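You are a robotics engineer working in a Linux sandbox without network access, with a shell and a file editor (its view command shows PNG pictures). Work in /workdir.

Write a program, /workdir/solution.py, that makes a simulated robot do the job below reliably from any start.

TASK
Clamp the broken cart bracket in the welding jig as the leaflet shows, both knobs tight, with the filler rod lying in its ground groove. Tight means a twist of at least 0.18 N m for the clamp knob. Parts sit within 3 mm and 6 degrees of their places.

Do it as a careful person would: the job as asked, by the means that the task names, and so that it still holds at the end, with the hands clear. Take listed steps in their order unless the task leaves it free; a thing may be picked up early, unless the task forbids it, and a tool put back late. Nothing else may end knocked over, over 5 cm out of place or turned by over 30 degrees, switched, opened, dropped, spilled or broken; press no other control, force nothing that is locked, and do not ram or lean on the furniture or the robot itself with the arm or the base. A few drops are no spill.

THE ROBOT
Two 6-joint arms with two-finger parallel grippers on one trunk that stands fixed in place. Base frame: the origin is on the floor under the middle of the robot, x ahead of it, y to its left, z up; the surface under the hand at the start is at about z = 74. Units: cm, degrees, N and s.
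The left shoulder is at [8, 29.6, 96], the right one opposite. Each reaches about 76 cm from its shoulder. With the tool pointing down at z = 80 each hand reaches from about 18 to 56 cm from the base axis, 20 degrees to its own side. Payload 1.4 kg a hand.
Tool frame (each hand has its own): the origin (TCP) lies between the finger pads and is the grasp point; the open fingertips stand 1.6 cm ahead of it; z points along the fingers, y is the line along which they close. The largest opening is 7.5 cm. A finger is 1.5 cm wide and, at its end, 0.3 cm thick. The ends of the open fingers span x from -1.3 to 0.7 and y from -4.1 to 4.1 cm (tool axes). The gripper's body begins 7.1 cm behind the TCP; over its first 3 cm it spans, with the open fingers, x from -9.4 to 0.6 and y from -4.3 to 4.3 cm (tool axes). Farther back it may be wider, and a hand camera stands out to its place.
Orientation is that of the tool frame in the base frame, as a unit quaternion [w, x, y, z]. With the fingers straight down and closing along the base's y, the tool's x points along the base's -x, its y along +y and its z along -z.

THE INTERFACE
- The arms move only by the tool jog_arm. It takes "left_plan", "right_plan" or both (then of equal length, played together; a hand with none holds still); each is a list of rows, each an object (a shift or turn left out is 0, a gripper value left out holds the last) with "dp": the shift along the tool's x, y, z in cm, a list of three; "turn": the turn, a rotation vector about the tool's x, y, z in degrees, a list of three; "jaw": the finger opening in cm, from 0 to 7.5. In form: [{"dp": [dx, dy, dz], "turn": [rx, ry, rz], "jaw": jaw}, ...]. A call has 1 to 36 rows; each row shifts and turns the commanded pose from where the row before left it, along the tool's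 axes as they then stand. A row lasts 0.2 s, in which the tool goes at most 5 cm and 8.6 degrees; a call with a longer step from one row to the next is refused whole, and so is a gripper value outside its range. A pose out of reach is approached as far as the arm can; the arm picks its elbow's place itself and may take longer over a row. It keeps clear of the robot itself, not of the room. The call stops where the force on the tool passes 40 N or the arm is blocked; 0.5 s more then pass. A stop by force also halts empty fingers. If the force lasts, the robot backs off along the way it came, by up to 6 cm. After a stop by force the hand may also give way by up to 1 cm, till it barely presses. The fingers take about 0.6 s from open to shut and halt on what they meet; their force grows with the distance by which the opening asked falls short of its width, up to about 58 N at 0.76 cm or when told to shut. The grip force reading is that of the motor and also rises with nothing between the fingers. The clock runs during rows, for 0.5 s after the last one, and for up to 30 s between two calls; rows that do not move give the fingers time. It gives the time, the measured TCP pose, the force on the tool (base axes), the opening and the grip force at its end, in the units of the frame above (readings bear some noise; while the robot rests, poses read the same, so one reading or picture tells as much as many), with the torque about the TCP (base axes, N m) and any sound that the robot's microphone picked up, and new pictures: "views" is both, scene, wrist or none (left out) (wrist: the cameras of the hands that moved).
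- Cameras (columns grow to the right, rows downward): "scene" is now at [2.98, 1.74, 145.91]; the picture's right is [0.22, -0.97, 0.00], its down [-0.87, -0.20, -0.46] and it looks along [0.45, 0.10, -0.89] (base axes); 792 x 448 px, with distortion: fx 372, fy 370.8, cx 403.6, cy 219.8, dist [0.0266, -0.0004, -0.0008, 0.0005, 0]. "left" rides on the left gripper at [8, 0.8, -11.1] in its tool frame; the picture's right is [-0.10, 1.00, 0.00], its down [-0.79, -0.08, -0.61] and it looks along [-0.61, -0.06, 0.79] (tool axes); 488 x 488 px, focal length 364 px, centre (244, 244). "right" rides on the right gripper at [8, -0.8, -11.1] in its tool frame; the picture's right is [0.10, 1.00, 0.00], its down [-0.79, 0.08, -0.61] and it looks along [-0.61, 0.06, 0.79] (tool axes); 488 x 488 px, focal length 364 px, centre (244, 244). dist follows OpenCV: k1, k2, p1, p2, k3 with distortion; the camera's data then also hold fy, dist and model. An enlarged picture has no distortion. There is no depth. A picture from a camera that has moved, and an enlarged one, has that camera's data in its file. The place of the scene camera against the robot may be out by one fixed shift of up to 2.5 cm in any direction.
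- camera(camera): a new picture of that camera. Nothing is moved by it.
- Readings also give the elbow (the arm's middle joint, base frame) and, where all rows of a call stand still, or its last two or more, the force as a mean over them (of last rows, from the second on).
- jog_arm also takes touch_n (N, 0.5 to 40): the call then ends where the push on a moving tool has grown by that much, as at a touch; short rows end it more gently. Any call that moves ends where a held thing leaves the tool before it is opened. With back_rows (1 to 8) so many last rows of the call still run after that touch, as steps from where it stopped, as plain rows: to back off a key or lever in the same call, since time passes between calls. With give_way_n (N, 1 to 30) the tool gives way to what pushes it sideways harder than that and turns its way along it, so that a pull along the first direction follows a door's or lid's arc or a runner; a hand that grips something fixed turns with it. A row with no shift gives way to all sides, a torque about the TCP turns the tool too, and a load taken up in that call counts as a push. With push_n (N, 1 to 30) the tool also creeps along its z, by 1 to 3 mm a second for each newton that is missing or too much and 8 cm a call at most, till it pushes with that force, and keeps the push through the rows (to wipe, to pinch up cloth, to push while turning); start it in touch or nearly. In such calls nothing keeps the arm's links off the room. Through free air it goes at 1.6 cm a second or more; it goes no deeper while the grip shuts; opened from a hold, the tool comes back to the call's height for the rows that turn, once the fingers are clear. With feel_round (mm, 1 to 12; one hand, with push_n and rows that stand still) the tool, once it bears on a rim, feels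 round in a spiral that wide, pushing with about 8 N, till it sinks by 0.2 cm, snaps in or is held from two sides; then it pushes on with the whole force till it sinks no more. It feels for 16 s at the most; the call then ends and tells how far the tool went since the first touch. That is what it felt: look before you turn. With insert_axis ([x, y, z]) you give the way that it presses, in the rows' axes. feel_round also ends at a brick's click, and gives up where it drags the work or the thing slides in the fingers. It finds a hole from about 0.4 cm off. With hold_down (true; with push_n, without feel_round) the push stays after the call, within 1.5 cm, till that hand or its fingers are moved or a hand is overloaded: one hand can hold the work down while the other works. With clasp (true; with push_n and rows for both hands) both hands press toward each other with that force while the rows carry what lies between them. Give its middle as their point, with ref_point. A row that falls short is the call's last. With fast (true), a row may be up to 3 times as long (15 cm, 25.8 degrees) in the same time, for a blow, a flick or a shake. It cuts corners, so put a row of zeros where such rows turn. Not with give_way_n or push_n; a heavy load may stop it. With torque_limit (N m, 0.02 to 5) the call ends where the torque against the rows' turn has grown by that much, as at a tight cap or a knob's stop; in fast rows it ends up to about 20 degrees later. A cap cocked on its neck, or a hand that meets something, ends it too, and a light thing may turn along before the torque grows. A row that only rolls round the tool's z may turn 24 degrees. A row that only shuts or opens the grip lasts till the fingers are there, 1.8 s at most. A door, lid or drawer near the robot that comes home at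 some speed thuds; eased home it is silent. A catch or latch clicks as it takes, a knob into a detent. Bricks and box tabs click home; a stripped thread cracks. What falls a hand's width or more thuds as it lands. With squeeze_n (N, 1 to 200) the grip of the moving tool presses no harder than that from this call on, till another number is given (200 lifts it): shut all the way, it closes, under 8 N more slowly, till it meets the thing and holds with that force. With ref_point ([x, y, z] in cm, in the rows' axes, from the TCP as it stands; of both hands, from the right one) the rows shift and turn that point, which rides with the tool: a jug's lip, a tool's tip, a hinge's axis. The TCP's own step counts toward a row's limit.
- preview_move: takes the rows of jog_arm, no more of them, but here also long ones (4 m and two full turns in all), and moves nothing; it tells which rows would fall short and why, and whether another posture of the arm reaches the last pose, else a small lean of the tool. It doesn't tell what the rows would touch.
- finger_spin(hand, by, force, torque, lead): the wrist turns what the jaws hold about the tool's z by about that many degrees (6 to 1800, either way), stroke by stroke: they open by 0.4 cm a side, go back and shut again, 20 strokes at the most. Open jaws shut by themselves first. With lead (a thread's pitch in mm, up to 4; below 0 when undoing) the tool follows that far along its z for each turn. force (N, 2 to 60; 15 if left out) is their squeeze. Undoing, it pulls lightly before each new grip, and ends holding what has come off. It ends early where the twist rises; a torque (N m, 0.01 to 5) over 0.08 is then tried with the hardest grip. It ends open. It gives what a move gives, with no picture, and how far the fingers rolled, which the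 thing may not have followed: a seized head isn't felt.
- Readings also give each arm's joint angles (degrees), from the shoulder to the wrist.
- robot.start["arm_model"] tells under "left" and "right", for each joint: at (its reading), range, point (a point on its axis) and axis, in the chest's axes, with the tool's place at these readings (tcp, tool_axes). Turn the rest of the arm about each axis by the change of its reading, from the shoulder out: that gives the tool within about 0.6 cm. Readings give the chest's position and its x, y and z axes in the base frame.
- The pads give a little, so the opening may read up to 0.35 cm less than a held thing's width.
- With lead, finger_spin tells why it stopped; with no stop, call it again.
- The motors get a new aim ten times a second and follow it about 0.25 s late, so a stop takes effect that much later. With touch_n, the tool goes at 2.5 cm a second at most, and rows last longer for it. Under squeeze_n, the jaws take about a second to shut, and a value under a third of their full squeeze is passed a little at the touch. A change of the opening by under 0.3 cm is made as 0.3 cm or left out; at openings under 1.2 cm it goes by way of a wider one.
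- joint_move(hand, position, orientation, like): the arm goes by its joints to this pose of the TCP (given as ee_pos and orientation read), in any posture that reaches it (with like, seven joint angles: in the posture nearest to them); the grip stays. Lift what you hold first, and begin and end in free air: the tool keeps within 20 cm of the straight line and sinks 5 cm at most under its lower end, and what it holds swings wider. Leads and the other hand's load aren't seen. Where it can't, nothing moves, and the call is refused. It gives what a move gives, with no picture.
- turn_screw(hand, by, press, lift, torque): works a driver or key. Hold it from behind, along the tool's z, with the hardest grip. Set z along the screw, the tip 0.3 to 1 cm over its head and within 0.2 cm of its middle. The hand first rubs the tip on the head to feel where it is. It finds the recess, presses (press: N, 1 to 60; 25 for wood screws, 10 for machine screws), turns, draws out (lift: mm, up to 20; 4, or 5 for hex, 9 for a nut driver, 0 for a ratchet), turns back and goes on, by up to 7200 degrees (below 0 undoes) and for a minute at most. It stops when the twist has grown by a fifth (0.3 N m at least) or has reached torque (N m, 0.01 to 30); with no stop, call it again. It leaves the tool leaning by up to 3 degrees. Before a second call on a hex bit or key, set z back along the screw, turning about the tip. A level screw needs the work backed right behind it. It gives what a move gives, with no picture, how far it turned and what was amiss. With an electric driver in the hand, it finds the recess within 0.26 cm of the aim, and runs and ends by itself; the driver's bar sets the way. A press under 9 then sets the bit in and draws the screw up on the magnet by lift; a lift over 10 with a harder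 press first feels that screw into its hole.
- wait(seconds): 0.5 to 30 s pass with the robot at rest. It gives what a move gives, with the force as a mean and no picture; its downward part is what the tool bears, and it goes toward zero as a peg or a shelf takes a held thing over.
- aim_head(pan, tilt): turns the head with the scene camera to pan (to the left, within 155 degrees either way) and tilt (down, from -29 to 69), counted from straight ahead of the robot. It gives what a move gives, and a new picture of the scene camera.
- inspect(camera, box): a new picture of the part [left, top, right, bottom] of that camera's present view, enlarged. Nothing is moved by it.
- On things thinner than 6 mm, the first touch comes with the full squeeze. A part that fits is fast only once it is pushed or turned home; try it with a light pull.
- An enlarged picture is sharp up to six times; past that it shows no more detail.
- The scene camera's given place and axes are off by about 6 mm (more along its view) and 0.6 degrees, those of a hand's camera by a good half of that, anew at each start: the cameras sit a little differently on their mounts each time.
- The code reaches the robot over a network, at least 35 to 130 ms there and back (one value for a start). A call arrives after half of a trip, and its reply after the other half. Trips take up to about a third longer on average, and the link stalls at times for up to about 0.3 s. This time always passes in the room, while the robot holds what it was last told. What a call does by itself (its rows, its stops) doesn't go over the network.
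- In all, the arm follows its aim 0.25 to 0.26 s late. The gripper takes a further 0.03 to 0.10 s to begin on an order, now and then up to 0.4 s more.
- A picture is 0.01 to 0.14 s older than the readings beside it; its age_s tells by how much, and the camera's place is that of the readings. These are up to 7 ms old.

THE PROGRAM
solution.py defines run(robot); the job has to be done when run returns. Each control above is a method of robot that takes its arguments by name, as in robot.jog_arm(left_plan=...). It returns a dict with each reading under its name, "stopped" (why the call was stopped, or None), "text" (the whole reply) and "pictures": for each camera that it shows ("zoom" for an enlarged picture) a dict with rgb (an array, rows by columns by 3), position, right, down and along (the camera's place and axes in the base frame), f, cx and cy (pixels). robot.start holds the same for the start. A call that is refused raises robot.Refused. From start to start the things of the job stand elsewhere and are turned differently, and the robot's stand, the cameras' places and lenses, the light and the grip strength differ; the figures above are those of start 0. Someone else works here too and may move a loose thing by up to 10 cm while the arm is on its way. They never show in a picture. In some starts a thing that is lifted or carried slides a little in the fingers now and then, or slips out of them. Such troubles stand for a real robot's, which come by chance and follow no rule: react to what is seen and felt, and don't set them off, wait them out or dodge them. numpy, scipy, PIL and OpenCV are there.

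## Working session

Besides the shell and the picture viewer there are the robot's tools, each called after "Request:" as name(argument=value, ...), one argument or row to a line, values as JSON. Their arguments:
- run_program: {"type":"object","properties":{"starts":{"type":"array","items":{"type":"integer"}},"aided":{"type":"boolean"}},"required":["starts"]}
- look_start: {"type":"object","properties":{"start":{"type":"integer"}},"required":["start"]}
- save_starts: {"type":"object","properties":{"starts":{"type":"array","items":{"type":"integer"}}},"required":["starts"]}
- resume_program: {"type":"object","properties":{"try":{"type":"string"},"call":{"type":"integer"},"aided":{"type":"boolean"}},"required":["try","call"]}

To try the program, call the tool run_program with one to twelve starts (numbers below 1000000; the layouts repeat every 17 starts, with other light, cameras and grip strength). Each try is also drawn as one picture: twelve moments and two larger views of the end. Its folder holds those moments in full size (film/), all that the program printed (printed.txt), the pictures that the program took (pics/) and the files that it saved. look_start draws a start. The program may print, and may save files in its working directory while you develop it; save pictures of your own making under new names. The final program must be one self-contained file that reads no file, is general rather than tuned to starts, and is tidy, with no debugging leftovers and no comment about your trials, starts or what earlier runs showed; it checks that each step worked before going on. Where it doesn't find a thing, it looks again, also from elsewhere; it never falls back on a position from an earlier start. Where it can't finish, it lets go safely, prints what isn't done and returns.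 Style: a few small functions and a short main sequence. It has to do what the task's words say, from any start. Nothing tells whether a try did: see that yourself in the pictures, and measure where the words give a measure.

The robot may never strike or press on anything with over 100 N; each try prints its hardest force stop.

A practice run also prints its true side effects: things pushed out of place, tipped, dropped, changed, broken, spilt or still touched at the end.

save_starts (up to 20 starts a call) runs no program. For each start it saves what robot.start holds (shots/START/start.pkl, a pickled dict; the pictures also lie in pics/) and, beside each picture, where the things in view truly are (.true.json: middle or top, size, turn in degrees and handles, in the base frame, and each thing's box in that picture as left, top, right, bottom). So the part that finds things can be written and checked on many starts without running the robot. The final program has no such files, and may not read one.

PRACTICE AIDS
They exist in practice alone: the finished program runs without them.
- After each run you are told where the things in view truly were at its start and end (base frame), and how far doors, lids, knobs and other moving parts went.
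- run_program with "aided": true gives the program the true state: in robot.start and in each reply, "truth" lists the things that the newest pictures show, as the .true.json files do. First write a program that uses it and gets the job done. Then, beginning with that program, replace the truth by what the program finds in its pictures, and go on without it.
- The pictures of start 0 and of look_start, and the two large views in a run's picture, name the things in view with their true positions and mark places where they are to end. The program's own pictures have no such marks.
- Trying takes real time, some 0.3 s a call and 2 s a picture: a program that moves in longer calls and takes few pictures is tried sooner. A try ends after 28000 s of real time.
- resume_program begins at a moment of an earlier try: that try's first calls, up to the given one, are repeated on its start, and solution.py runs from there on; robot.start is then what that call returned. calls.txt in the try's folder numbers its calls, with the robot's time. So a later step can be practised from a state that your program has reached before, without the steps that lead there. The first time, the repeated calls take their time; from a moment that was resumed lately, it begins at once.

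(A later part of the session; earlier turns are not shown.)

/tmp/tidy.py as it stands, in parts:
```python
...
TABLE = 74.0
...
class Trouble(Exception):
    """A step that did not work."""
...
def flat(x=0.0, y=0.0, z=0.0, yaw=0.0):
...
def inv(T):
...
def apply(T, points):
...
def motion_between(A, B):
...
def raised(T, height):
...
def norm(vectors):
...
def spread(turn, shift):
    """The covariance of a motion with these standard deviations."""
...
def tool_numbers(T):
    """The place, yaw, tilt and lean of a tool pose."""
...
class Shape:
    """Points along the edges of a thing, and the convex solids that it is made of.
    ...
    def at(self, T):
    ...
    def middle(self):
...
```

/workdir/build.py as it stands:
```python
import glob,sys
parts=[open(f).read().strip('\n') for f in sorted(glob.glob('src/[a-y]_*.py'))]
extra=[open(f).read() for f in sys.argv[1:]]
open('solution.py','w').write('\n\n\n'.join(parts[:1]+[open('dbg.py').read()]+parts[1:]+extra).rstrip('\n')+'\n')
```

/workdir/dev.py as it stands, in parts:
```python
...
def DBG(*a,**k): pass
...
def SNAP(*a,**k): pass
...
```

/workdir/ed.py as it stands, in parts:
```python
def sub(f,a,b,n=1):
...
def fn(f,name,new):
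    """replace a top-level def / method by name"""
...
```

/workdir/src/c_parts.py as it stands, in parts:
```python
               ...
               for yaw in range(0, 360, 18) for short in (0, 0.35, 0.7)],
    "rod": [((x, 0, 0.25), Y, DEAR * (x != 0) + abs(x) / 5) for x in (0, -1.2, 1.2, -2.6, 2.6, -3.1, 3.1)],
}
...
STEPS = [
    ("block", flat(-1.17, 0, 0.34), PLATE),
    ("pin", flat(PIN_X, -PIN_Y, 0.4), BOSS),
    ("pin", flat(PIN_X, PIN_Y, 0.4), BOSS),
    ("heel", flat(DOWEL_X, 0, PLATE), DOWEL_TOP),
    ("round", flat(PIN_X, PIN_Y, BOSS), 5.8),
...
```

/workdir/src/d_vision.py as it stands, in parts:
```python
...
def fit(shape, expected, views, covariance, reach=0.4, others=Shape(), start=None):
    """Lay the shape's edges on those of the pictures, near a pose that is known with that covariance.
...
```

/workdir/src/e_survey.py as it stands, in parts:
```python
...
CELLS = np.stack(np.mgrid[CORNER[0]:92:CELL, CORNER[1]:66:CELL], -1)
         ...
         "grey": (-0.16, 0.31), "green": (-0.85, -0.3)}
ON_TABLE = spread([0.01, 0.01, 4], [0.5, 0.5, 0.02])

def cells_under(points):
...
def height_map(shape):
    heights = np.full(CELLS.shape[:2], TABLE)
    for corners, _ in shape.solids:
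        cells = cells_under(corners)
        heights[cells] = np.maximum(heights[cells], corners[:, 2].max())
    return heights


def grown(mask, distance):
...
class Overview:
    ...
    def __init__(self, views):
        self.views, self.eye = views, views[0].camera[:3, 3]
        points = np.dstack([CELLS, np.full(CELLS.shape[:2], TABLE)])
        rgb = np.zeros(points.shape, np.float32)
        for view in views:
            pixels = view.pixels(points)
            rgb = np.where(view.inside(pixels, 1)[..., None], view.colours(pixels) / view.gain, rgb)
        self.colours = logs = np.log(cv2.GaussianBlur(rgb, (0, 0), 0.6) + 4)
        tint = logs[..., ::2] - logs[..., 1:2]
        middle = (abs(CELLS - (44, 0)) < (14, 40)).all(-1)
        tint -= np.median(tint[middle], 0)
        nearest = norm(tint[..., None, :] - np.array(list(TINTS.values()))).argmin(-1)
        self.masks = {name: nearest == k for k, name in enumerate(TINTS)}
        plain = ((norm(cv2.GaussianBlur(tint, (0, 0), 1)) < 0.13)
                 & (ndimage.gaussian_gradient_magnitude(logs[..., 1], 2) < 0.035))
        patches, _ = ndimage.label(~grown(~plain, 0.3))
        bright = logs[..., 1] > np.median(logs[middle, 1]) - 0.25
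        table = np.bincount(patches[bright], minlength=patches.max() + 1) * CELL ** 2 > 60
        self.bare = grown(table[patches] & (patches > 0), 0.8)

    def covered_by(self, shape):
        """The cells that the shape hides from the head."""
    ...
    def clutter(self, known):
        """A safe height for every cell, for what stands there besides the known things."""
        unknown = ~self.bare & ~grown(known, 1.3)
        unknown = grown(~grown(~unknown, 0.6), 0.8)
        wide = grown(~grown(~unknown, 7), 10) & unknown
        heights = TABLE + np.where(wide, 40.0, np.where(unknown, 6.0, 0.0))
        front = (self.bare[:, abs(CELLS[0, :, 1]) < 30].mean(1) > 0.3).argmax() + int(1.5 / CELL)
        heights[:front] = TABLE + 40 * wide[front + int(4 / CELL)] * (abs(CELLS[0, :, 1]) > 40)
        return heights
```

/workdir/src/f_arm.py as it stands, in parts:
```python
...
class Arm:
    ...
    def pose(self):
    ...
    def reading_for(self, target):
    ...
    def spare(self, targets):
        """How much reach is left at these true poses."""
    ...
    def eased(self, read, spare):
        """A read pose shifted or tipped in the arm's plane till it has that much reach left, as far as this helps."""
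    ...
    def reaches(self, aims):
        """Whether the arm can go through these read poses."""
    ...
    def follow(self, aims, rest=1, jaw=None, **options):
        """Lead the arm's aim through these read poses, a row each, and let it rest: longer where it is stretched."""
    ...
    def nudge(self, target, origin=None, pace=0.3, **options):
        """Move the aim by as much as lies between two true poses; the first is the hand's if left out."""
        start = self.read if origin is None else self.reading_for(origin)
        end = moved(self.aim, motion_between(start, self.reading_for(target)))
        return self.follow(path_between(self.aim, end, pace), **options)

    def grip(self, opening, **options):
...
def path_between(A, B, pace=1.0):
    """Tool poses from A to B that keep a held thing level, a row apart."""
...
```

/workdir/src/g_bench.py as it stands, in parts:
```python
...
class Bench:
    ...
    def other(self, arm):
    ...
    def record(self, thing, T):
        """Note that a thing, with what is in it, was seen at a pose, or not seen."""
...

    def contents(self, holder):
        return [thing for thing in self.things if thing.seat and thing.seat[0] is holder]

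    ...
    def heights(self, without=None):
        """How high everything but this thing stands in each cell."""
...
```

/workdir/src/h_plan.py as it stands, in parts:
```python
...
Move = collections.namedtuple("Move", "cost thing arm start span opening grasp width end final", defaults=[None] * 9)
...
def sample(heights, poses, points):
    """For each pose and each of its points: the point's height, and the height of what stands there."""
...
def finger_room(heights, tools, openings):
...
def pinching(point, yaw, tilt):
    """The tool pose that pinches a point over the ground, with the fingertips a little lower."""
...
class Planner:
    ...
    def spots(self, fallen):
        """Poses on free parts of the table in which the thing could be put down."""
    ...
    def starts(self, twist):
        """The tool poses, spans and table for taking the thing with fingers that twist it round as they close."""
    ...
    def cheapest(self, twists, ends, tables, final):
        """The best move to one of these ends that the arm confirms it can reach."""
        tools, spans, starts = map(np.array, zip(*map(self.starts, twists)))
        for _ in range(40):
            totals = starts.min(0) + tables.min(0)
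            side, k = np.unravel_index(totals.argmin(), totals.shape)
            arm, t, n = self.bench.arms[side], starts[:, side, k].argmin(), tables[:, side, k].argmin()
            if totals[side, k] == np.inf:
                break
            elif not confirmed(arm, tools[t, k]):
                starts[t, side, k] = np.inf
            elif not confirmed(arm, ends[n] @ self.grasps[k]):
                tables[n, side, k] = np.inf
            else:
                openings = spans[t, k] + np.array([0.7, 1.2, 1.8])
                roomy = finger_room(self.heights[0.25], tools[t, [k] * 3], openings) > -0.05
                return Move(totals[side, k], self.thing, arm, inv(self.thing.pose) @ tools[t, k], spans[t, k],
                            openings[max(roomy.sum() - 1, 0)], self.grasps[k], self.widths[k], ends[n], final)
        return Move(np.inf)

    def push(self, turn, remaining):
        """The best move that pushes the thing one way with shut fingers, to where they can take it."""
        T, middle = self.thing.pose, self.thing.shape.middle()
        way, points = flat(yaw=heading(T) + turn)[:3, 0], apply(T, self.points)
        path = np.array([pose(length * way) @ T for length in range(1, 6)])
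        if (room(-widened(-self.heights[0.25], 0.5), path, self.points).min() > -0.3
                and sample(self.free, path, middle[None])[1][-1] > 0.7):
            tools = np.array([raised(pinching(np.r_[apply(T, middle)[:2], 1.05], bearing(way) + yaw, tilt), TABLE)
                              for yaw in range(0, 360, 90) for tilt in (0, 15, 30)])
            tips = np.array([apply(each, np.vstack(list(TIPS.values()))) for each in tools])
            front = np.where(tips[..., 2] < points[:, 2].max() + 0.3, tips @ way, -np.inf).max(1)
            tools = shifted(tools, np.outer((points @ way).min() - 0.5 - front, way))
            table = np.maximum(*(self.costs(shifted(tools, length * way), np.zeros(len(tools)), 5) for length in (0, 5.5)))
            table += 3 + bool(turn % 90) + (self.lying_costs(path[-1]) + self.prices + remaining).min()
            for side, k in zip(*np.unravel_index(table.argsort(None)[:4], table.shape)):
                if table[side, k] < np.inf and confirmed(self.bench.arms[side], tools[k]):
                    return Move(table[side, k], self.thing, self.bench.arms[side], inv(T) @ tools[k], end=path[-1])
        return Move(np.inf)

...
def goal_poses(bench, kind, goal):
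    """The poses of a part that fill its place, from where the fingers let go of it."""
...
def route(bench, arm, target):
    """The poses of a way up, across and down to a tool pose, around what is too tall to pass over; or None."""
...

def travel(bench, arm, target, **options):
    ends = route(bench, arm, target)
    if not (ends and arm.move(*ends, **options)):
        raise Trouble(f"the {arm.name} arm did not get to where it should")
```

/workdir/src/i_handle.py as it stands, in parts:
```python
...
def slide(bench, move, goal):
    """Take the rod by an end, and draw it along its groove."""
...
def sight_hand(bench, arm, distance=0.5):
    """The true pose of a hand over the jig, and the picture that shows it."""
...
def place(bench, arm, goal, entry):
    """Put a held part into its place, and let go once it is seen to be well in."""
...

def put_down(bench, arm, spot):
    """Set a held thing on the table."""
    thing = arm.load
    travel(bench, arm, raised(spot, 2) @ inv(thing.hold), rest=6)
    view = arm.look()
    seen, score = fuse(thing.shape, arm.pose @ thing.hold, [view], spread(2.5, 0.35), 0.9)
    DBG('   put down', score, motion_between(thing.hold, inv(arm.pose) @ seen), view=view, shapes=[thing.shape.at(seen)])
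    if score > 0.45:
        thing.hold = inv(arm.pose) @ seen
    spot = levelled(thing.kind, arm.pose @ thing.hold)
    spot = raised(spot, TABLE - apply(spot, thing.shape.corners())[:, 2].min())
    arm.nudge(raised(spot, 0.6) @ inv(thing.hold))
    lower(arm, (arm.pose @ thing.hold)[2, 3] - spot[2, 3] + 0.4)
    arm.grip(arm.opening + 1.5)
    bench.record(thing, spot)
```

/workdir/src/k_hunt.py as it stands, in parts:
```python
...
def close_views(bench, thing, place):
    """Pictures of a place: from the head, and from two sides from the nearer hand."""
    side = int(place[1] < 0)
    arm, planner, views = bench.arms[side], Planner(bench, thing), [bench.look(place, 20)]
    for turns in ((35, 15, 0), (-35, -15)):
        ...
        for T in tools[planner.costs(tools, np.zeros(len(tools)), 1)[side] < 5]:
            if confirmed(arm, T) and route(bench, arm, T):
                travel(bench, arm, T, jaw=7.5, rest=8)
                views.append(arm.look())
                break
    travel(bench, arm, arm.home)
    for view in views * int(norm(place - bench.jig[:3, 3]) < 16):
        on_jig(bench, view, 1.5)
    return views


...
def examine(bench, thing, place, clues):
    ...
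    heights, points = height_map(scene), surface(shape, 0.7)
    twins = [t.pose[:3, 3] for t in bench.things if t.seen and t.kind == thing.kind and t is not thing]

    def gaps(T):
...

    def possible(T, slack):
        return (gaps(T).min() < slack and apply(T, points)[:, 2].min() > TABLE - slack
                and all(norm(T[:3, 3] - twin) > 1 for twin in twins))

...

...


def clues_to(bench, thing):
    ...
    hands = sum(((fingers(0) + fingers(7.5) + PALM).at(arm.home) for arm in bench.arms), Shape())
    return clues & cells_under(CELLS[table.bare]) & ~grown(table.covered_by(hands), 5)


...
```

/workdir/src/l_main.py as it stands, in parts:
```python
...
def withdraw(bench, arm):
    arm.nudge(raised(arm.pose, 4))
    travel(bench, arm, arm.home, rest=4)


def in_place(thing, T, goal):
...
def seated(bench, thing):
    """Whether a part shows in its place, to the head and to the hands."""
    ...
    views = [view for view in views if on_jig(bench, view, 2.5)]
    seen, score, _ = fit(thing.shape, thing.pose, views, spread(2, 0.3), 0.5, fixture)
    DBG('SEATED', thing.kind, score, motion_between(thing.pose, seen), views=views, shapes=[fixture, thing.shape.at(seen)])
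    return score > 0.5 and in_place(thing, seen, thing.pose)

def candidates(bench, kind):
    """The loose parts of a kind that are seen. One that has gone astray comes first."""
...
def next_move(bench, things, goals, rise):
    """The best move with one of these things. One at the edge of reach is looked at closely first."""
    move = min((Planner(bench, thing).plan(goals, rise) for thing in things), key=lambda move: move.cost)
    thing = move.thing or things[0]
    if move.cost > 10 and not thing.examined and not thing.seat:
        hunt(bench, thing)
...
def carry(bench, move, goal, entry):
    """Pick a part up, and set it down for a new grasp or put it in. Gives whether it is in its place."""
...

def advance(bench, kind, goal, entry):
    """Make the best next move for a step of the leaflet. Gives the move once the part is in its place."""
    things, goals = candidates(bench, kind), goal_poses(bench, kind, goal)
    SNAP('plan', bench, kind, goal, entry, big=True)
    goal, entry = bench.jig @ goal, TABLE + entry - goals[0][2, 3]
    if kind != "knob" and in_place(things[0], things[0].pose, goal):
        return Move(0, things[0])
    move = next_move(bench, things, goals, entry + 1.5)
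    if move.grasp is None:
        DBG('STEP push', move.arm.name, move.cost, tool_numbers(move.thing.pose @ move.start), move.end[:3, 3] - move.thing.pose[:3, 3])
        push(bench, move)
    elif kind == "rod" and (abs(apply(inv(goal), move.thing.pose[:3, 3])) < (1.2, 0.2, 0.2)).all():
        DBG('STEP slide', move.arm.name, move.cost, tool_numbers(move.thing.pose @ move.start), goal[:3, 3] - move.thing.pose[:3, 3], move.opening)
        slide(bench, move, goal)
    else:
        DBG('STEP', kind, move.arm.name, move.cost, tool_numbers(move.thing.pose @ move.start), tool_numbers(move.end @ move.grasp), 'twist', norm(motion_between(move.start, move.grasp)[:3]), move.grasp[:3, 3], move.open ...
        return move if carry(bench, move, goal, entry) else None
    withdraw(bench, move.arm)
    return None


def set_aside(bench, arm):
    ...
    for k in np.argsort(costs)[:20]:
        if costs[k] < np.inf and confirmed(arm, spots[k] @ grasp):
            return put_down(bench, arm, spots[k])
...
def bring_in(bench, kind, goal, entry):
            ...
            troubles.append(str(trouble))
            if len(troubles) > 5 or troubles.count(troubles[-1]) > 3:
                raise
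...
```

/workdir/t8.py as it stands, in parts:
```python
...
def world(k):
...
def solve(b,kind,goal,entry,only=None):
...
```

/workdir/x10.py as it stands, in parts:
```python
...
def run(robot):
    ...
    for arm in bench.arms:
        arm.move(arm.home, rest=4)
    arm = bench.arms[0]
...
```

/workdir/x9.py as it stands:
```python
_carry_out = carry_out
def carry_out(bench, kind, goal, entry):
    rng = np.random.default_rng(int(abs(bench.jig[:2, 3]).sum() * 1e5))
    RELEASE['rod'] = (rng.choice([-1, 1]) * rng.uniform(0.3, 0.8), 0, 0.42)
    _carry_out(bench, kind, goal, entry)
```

```bash
cd /workdir
cat > e1.py <<'E'
from ed import *
sub('c','for x in (0, -1.2, 1.2, -2.6, 2.6, -3.1, 3.1)]','for x in (0, -1.5, 1.5, -2.6, 2.6, -3.1, 3.1)]')
# plate
sub('e','''ON_TABLE =''','''TRUNK = np.where(CELLS[..., 0] < 15.3, 85.0, TABLE)    # the height of the plate that the arms stand on
ON_TABLE =''')
sub('e','''        return heights
''' if False else '''(abs(CELLS[0, :, 1]) > 40)
        return heights''','''(abs(CELLS[0, :, 1]) > 40)
        return np.maximum(heights, TRUNK)''')
sub('e','''        self.bare = grown(table[patches] & (patches > 0), 0.8)
''','''        self.bare = grown(table[patches] & (patches > 0), 0.8)
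        self.top = cells_under(CELLS[self.bare])
''')
sub('k','''    return clues & cells_under(CELLS[table.bare]) & ~grown(table.covered_by(hands), 5)''',
'''    twins = sum((twin.shape.at(twin.pose) for twin in bench.twins(thing)), Shape())
    return clues & table.top & ~grown(table.covered_by(hands), 5) & ~table.covered_by(twins)''')
sub('k','''    twins = [t.pose[:3, 3] for t in bench.things if t.seen and t.kind == thing.kind and t is not thing]
''','')
sub('k','''all(norm(T[:3, 3] - twin) > 1 for twin in twins))''','''all(norm((T - twin.pose)[:3, 3]) > 1 for twin in bench.twins(thing)))''')
sub('g','''    def contents(self, holder):''','''    def twins(self, thing):
        return [other for other in self.things if other.seen and other.kind == thing.kind and other is not thing]

    def contents(self, holder):''')
# nudge easing
sub('f','''        return self.follow(path_between(self.aim, end, pace), **options)''','''        return self.follow(path_between(self.aim, self.eased(end, 0.15), pace), **options)''')
# confirmed with opening
fn('h','confirmed','''
def confirmed(arm, T, opening):
    """Whether the arm's own check lets it come down to a tool pose, with room toward the trunk for this opening."""
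    margin = (0.6 + abs(T[0, 1]) * max(opening - arm.opening, 0) / 2) * (T[0, 3] < 38)
    return arm.reaches([pose((-margin, 0, z)) @ arm.reading_for(T) for z in (4, -0.3)])
''')
sub('h','''        for _ in range(40):''','''        for _ in range(80):''')
sub('h','''            if totals[side, k] == np.inf:
                break
            elif not confirmed(arm, tools[t, k]):
                starts[t, side, k] = np.inf
            elif not confirmed(arm, ends[n] @ self.grasps[k]):
                tables[n, side, k] = np.inf
            else:
                openings = spans[t, k] + np.array([0.7, 1.2, 1.8])
                roomy = finger_room(self.heights[0.25], tools[t, [k] * 3], openings) > -0.05
                return Move(totals[side, k], self.thing, arm, inv(self.thing.pose) @ tools[t, k], spans[t, k],
                            openings[max(roomy.sum() - 1, 0)], self.grasps[k], self.widths[k], ends[n], final)
''','''            if totals[side, k] == np.inf:
                break
            openings = spans[t, k] + np.array([0.7, 1.2, 1.8])
            opening = openings[(finger_room(self.heights[0.25], tools[t, [k] * 2], openings[1:]) > -0.05).sum()]
            if not confirmed(arm, tools[t, k], opening):
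                starts[t, side, k] = np.inf
            elif not confirmed(arm, ends[n] @ self.grasps[k], self.widths[k] + 1.5):
                tables[n, side, k] = np.inf
            else:
                return Move(totals[side, k], self.thing, arm, inv(self.thing.pose) @ tools[t, k], spans[t, k],
                            opening, self.grasps[k], self.widths[k], ends[n], final)
''')
sub('h','confirmed(self.bench.arms[side], tools[k]):','confirmed(self.bench.arms[side], tools[k], 0):')
sub('k','if confirmed(arm, T) and route','if confirmed(arm, T, 7.5) and route')
sub('l','confirmed(arm, spots[k] @ grasp):','confirmed(arm, spots[k] @ grasp, arm.opening + 1.5):')
sub('h','''def travel(bench, arm, target, **options):
    ends = route(bench, arm, target)
    if not (ends and arm.move(*ends, **options)):
        raise Trouble(f"the {arm.name} arm did not get to where it should")''','''def travel(bench, arm, target, **options):
    ends = route(bench, arm, target)
    if not (ends and arm.move(*ends, **options)):
        raise Trouble(f"the {arm.name} arm did not get to where it should")


def go_home(bench, arm):
    travel(bench, arm, arm.home)
    arm.grip(3)''')
sub('k','''    travel(bench, arm, arm.home)
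''','''    go_home(bench, arm)
''')
sub('l','''    travel(bench, arm, arm.home, rest=4)''','''    go_home(bench, arm)''')
sub('g','''    arm.move(arm.home, rest=4)''','''    arm.move(arm.home, rest=4, jaw=3)''')
# push
sub('h','''                and sample(self.free, path, middle[None])[1][-1] > 0.7):''','''                and sample(self.free * ~grown(~self.bench.table.top, 3), path, middle[None])[1][-1] > 0.7):''')
# slide
fn('i','slide','')
sub('i','''def put_down(bench, arm, spot):''','''def slide(bench, rod, goal):
    """Take the rod by its near end, and draw it along its groove. Gives the arm that did it."""
    off = apply(inv(goal), rod.pose[:3, 3])[0]
    start = goal @ flat(min(off, 0) - 2.6, 0, -0.4) @ pinching(np.zeros(3), 0, 22)
    arm = max(bench.arms, key=lambda arm: arm.spare(start))
    travel(bench, arm, raised(start, 3), jaw=2.3, rest=8)
    for height in (1, 0, 0):
        arm.nudge(arm.pose @ inv(sight_hand(bench, arm, 1.5)[0]) @ raised(start, height))
    arm.grip(0)
    end = pose(-off * goal[:3, 0]) @ arm.pose
    for _ in range(2):
        arm.nudge(end, pace=0.1)
        DBG('   slide', arm.opening, motion_between(end, arm.pose), arm.force)
    arm.grip(2.3)
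    bench.record(rod, goal)
    return arm


def put_down(bench, arm, spot):''')
sub('l','''    seen, score, _ = fit(thing.shape, thing.pose, views, spread(2, 0.3), 0.5, fixture)
''','''    starts = [thing.pose @ flat(x) for x in (np.linspace(-1.2, 1.2, 9) if thing.kind == "rod" else [0])]
    fits = [fit(thing.shape, T, views, spread(2, 0.3), 0.5, fixture) for T in starts]
    seen, score, _ = max(fits, key=lambda result: result[1])
''')
sub('l','''"""The best move with one of these things. One at the edge of reach is looked at closely first."""''',
'''"""The best move with one of these things. One that is hard to get at is looked at closely first."""''')
sub('l','''    if move.cost > 10 and not thing.examined and not thing.seat:''','''    if (move.cost > 10 or len(thing.failed) > 1) and not thing.examined and not thing.seat:''')
fn('l','advance','''
def advance(bench, kind, goal, entry):
    """Make the best next move for a step of the leaflet. Gives the move once the part is in its place."""
    things, goals = candidates(bench, kind), goal_poses(bench, kind, goal)
    SNAP('plan', bench, kind, goal, entry, big=True)
    first, goal, entry = things[0], bench.jig @ goal, TABLE + entry - goals[0][2, 3]
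    if kind != "knob" and in_place(first, first.pose, goal):
        return Move(0, first)
    if kind == "rod" and (abs(apply(inv(goal), first.pose[:3, 3])) < (1.2, 0.2, 0.2)).all():
        DBG('STEP slide', '-', goal[:3, 3] - first.pose[:3, 3])
        withdraw(bench, slide(bench, first, goal))
        return Move(0, first) if seated(bench, first) else None
    move = next_move(bench, things, goals, entry + 1.5)
    if move.grasp is None:
        DBG('STEP push', move.arm.name, move.cost, tool_numbers(move.thing.pose @ move.start), move.end[:3, 3] - move.thing.pose[:3, 3])
        push(bench, move)
        return withdraw(bench, move.arm)
    DBG('STEP', kind, move.arm.name, move.cost, tool_numbers(move.thing.pose @ move.start), tool_numbers(move.end @ move.grasp), 'twist', norm(motion_between(move.start, move.grasp)[:3]), move.grasp[:3, 3], move.opening)
    return move if carry(bench, move, goal, entry) else None
''')
sub('l','''            if len(troubles) > 5 or troubles.count(troubles[-1]) > 3:''','''            if len(troubles) > 6 or troubles.count(troubles[-1]) > 3:''')
E
python3 e1.py && cat t8.py t35.py && python3 - <<'E'
from dev import *
print(np.any([],axis=0), ~np.any([],axis=0))
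E
```

```text
from dev import *
import sys,types
SRC={k:f'026_start{k}' for k in (0,1,2,3,7,8,9,10,11,13)}|{4:'023_start21',5:'023_start22',6:'023_start23',12:'023_start29',14:'023_start31',15:'023_start32',16:'023_start33'}
def world(k):
    b=snap(sorted(glob.glob(f'runs/{SRC[k]}/snap_*plan*'))[0])[0]
    if not hasattr(b,'table'):
        b.table=types.SimpleNamespace(bare=b.bare)
        for t in b.things: t.seen=t.pose is not None; t.failed=[]
        for a in b.arms: a.home=a.pose
    for t in b.things: t.doubtful=False
    return b
def solve(b,kind,goal,entry,only=None):
    s=''
    for n in range(5):
        goals=goal_poses(b,kind,goal)
        m=min((Planner(b,t).plan(goals,entry+1.5+TABLE-goals[0][2,3]) for t in b.things if t.kind==kind and not t.placed and only in (None,t)),key=lambda m:m.cost)
        if m.cost==np.inf: t=[t for t in b.things if t.kind==kind and not t.placed][0]; s+='INF>'; break
        t=m.thing
        if m.grasp is None: s+=f'PUSH{m.arm.name[0]}{(m.end-t.pose)[:2,3]}:{m.cost:.1f}>'; t.pose=m.end; continue
        tw=norm(motion_between(m.start,m.grasp)[:3]); a,e=tool_numbers(t.pose@m.start),tool_numbers(m.end@m.grasp)
        if m.cost>4 or not m.final or n: s+=f'{m.arm.name[0]}{a[4]:.0f}'+(f'/{e[4]:.0f}' if abs(e[4]-a[4])>3 else '')+(f'T{tw:.0f}' if tw>1 else '')+f':{m.cost:.1f}>'
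        t.pose=m.end; t.seat=None
        if m.final: break
    t.pose=b.jig@goal; t.placed=True
    return kind[:3]+' '+s[:-1]+' | ' if s else ''
if __name__=='__main__':
  for k in sorted(SRC)[int(sys.argv[1])::2]:
    b=world(k); t0=time.time()
    print(k,''.join(solve(b,*step) for step in STEPS),round(time.time()-t0),flush=True)
from t8 import *
f=sorted(glob.glob('runs/032_start115/snap_*plan*'))[-5]; print(f)
b,kind,goal,entry=snap(f); t=[t for t in b.things if t.kind=='rod'][0]
goal=STEPS[-1][1]; goals=goal_poses(b,kind,goal)
for e in (-1.1,-0.7,-0.4,-0.25,0.25,0.4,0.7,1.1):
    t.pose=b.jig@pose((e,0,0.03))@goal
    m=Planner(b,t).plan(goals,entry+1.5+TABLE-goals[0][2,3])
    print(e,m.cost,m.arm and (m.arm.name,tool_numbers(inv(b.jig@goal)@t.pose@m.start),apply(m.start,PINCH),m.opening,m.final))
False True
```

```bash
cd /workdir && python3 - <<'E'
from ed import *
sub('c','(0, -1.5, 1.5, -2.6','(0, -1.2, 1.2, -2.6')
sub('t8.py','''    for t in b.things: t.doubtful=False''','''    b.table.top=cells_under(CELLS[b.table.bare]); b.clutter=np.maximum(b.clutter,TRUNK)''')
sub('t8.py',"""SRC={k:f'026_start{k}' for k in (0,1,2,3,7,8,9,10,11,13)}|{4:'023_start21',5:'023_start22',6:'023_start23',12:'023_start29',14:'023_start31',15:'023_start32',16:'023_start33'}""",
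"""SRC={s%17:f'032_start{s}' for s in (102,103,104,105,108,109,110,111,112,113,116)}|{s%17:f'033_start{s}' for s in (106,107,114,117,118,132)}""")
E
(python3 t8.py 0 > v/t8a.txt &  python3 t8.py 1 > v/t8b.txt; wait); cat v/t8a.txt v/t8b.txt | sort -n
python3 - <<'E'
from t8 import *
b=world(12)
top=b.table.top; print('front edge', CELLS[top][:,0].min(), [CELLS[:,j][top[:,j]][:,0].min() for j in (150,264,320)])
E
```

```text
0 squ r30T15:5.8>r20:0.0 | str l15:2.2>l15:0.1 |  20
1 squ r50:4.7 | str l-5:4.3>l30:0.2 |  17
2 str l20:3.0>r30:1.0 |  12
3 pin l25:2.2>r20:0.0 | str PUSHl[-0.37  4.99]:5.4>l40:1.6 |  24
4 str l-0:2.8>r20:0.0 |  18
5 squ r15:2.3>r20:0.1 | str l-5:3.4>l15:0.1 | str l-20:4.6>l20:0.0 |  28
6 rou l40:4.3>r20:0.2 | str l25:2.7>r20:0.0 |  25
7 squ r40T30:6.9>r10:0.3 |  10
8 hee r50T30:7.2>l40:0.9 | squ l45:5.4 | str l30:2.7>l20:0.5 | str l-20:6.0>r25:0.2 | kno r35:2.9>r30:0.2 |  60
9 str l45T30:7.5>r20:0.0 |  14
10 pin l25:2.2>r20:0.0 | hee r55T45:12.3>r40:0.8 |  20
12 str l15:2.6>r25:0.6 | str l25:2.6>r20:0.5 |  23
14 kno r25:2.3>r25:0.2 |  22
16 blo l50:4.7>l20:0.0 | str l-0:2.5>r20:0.0 |  17
front edge 21.0 [np.float64(21.0), np.float64(21.0), np.float64(21.0)]Traceback (most recent call last):
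  File "/workdir/t8.py", line 29, in <module>
    print(k,''.join(solve(b,*step) for step in STEPS),round(time.time()-t0),flush=True)
            ~~~~~~~^^^^^^^^^^^^^^^^^^^^^^^^^^^^^^^^^^
  File "/workdir/t8.py", line 29, in <genexpr>
    print(k,''.join(solve(b,*step) for step in STEPS),round(time.time()-t0),flush=True)
                    ~~~~~^^^^^^^^^
  File "/workdir/t8.py", line 16, in solve
    m=min((Planner(b,t).plan(goals,entry+1.5+TABLE-goals[0][2,3]) for t in b.things if t.kind==kind and not t.placed and only in (None,t)),key=lambda m:m.cost)
  File "/workdir/t8.py", line 16, in <genexpr>
    m=min((Planner(b,t).plan(goals,entry+1.5+TABLE-goals[0][2,3]) for t in b.things if t.kind==kind and not t.placed and only in (None,t)),key=lambda m:m.cost)
           ~~~~~~~~~~~~~~~~~^^^^^^^^^^^^^^^^^^^^^^^^^^^^^^^^^^^^^
  File "/workdir/src/h_plan.py", line 190, in plan
    fallen = self.thing.pose[2, 2] < 0.9
             ~~~~~~~~~~~~~~~^^^^^^
TypeError: 'NoneType' object is not subscriptable
```

```bash
cd /workdir && sed -i 's/if t.kind==kind and not t.placed and only in (None,t))/if t.kind==kind and not t.placed and t.seen and only in (None,t))/' t8.py && python3 - <<'E'
from t8 import *
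for k in (11,13,15):
    b=world(k); print(k,[t.kind for t in b.things if not t.seen])
    try: print(k,''.join(solve(b,*step) for step in STEPS))
    except Exception as e: print(e)
E
python3 build.py x9.py; rm -rf old/src_run035; cp -r src old/src_run035
```

```text
11 ['strap']
min() iterable argument is empty
13 []
13 hee r25:8.9>l50:6.8 | str l20:2.7>r40:0.7 | kno r58:12.9>r40:0.8 | 
15 []
15 
```

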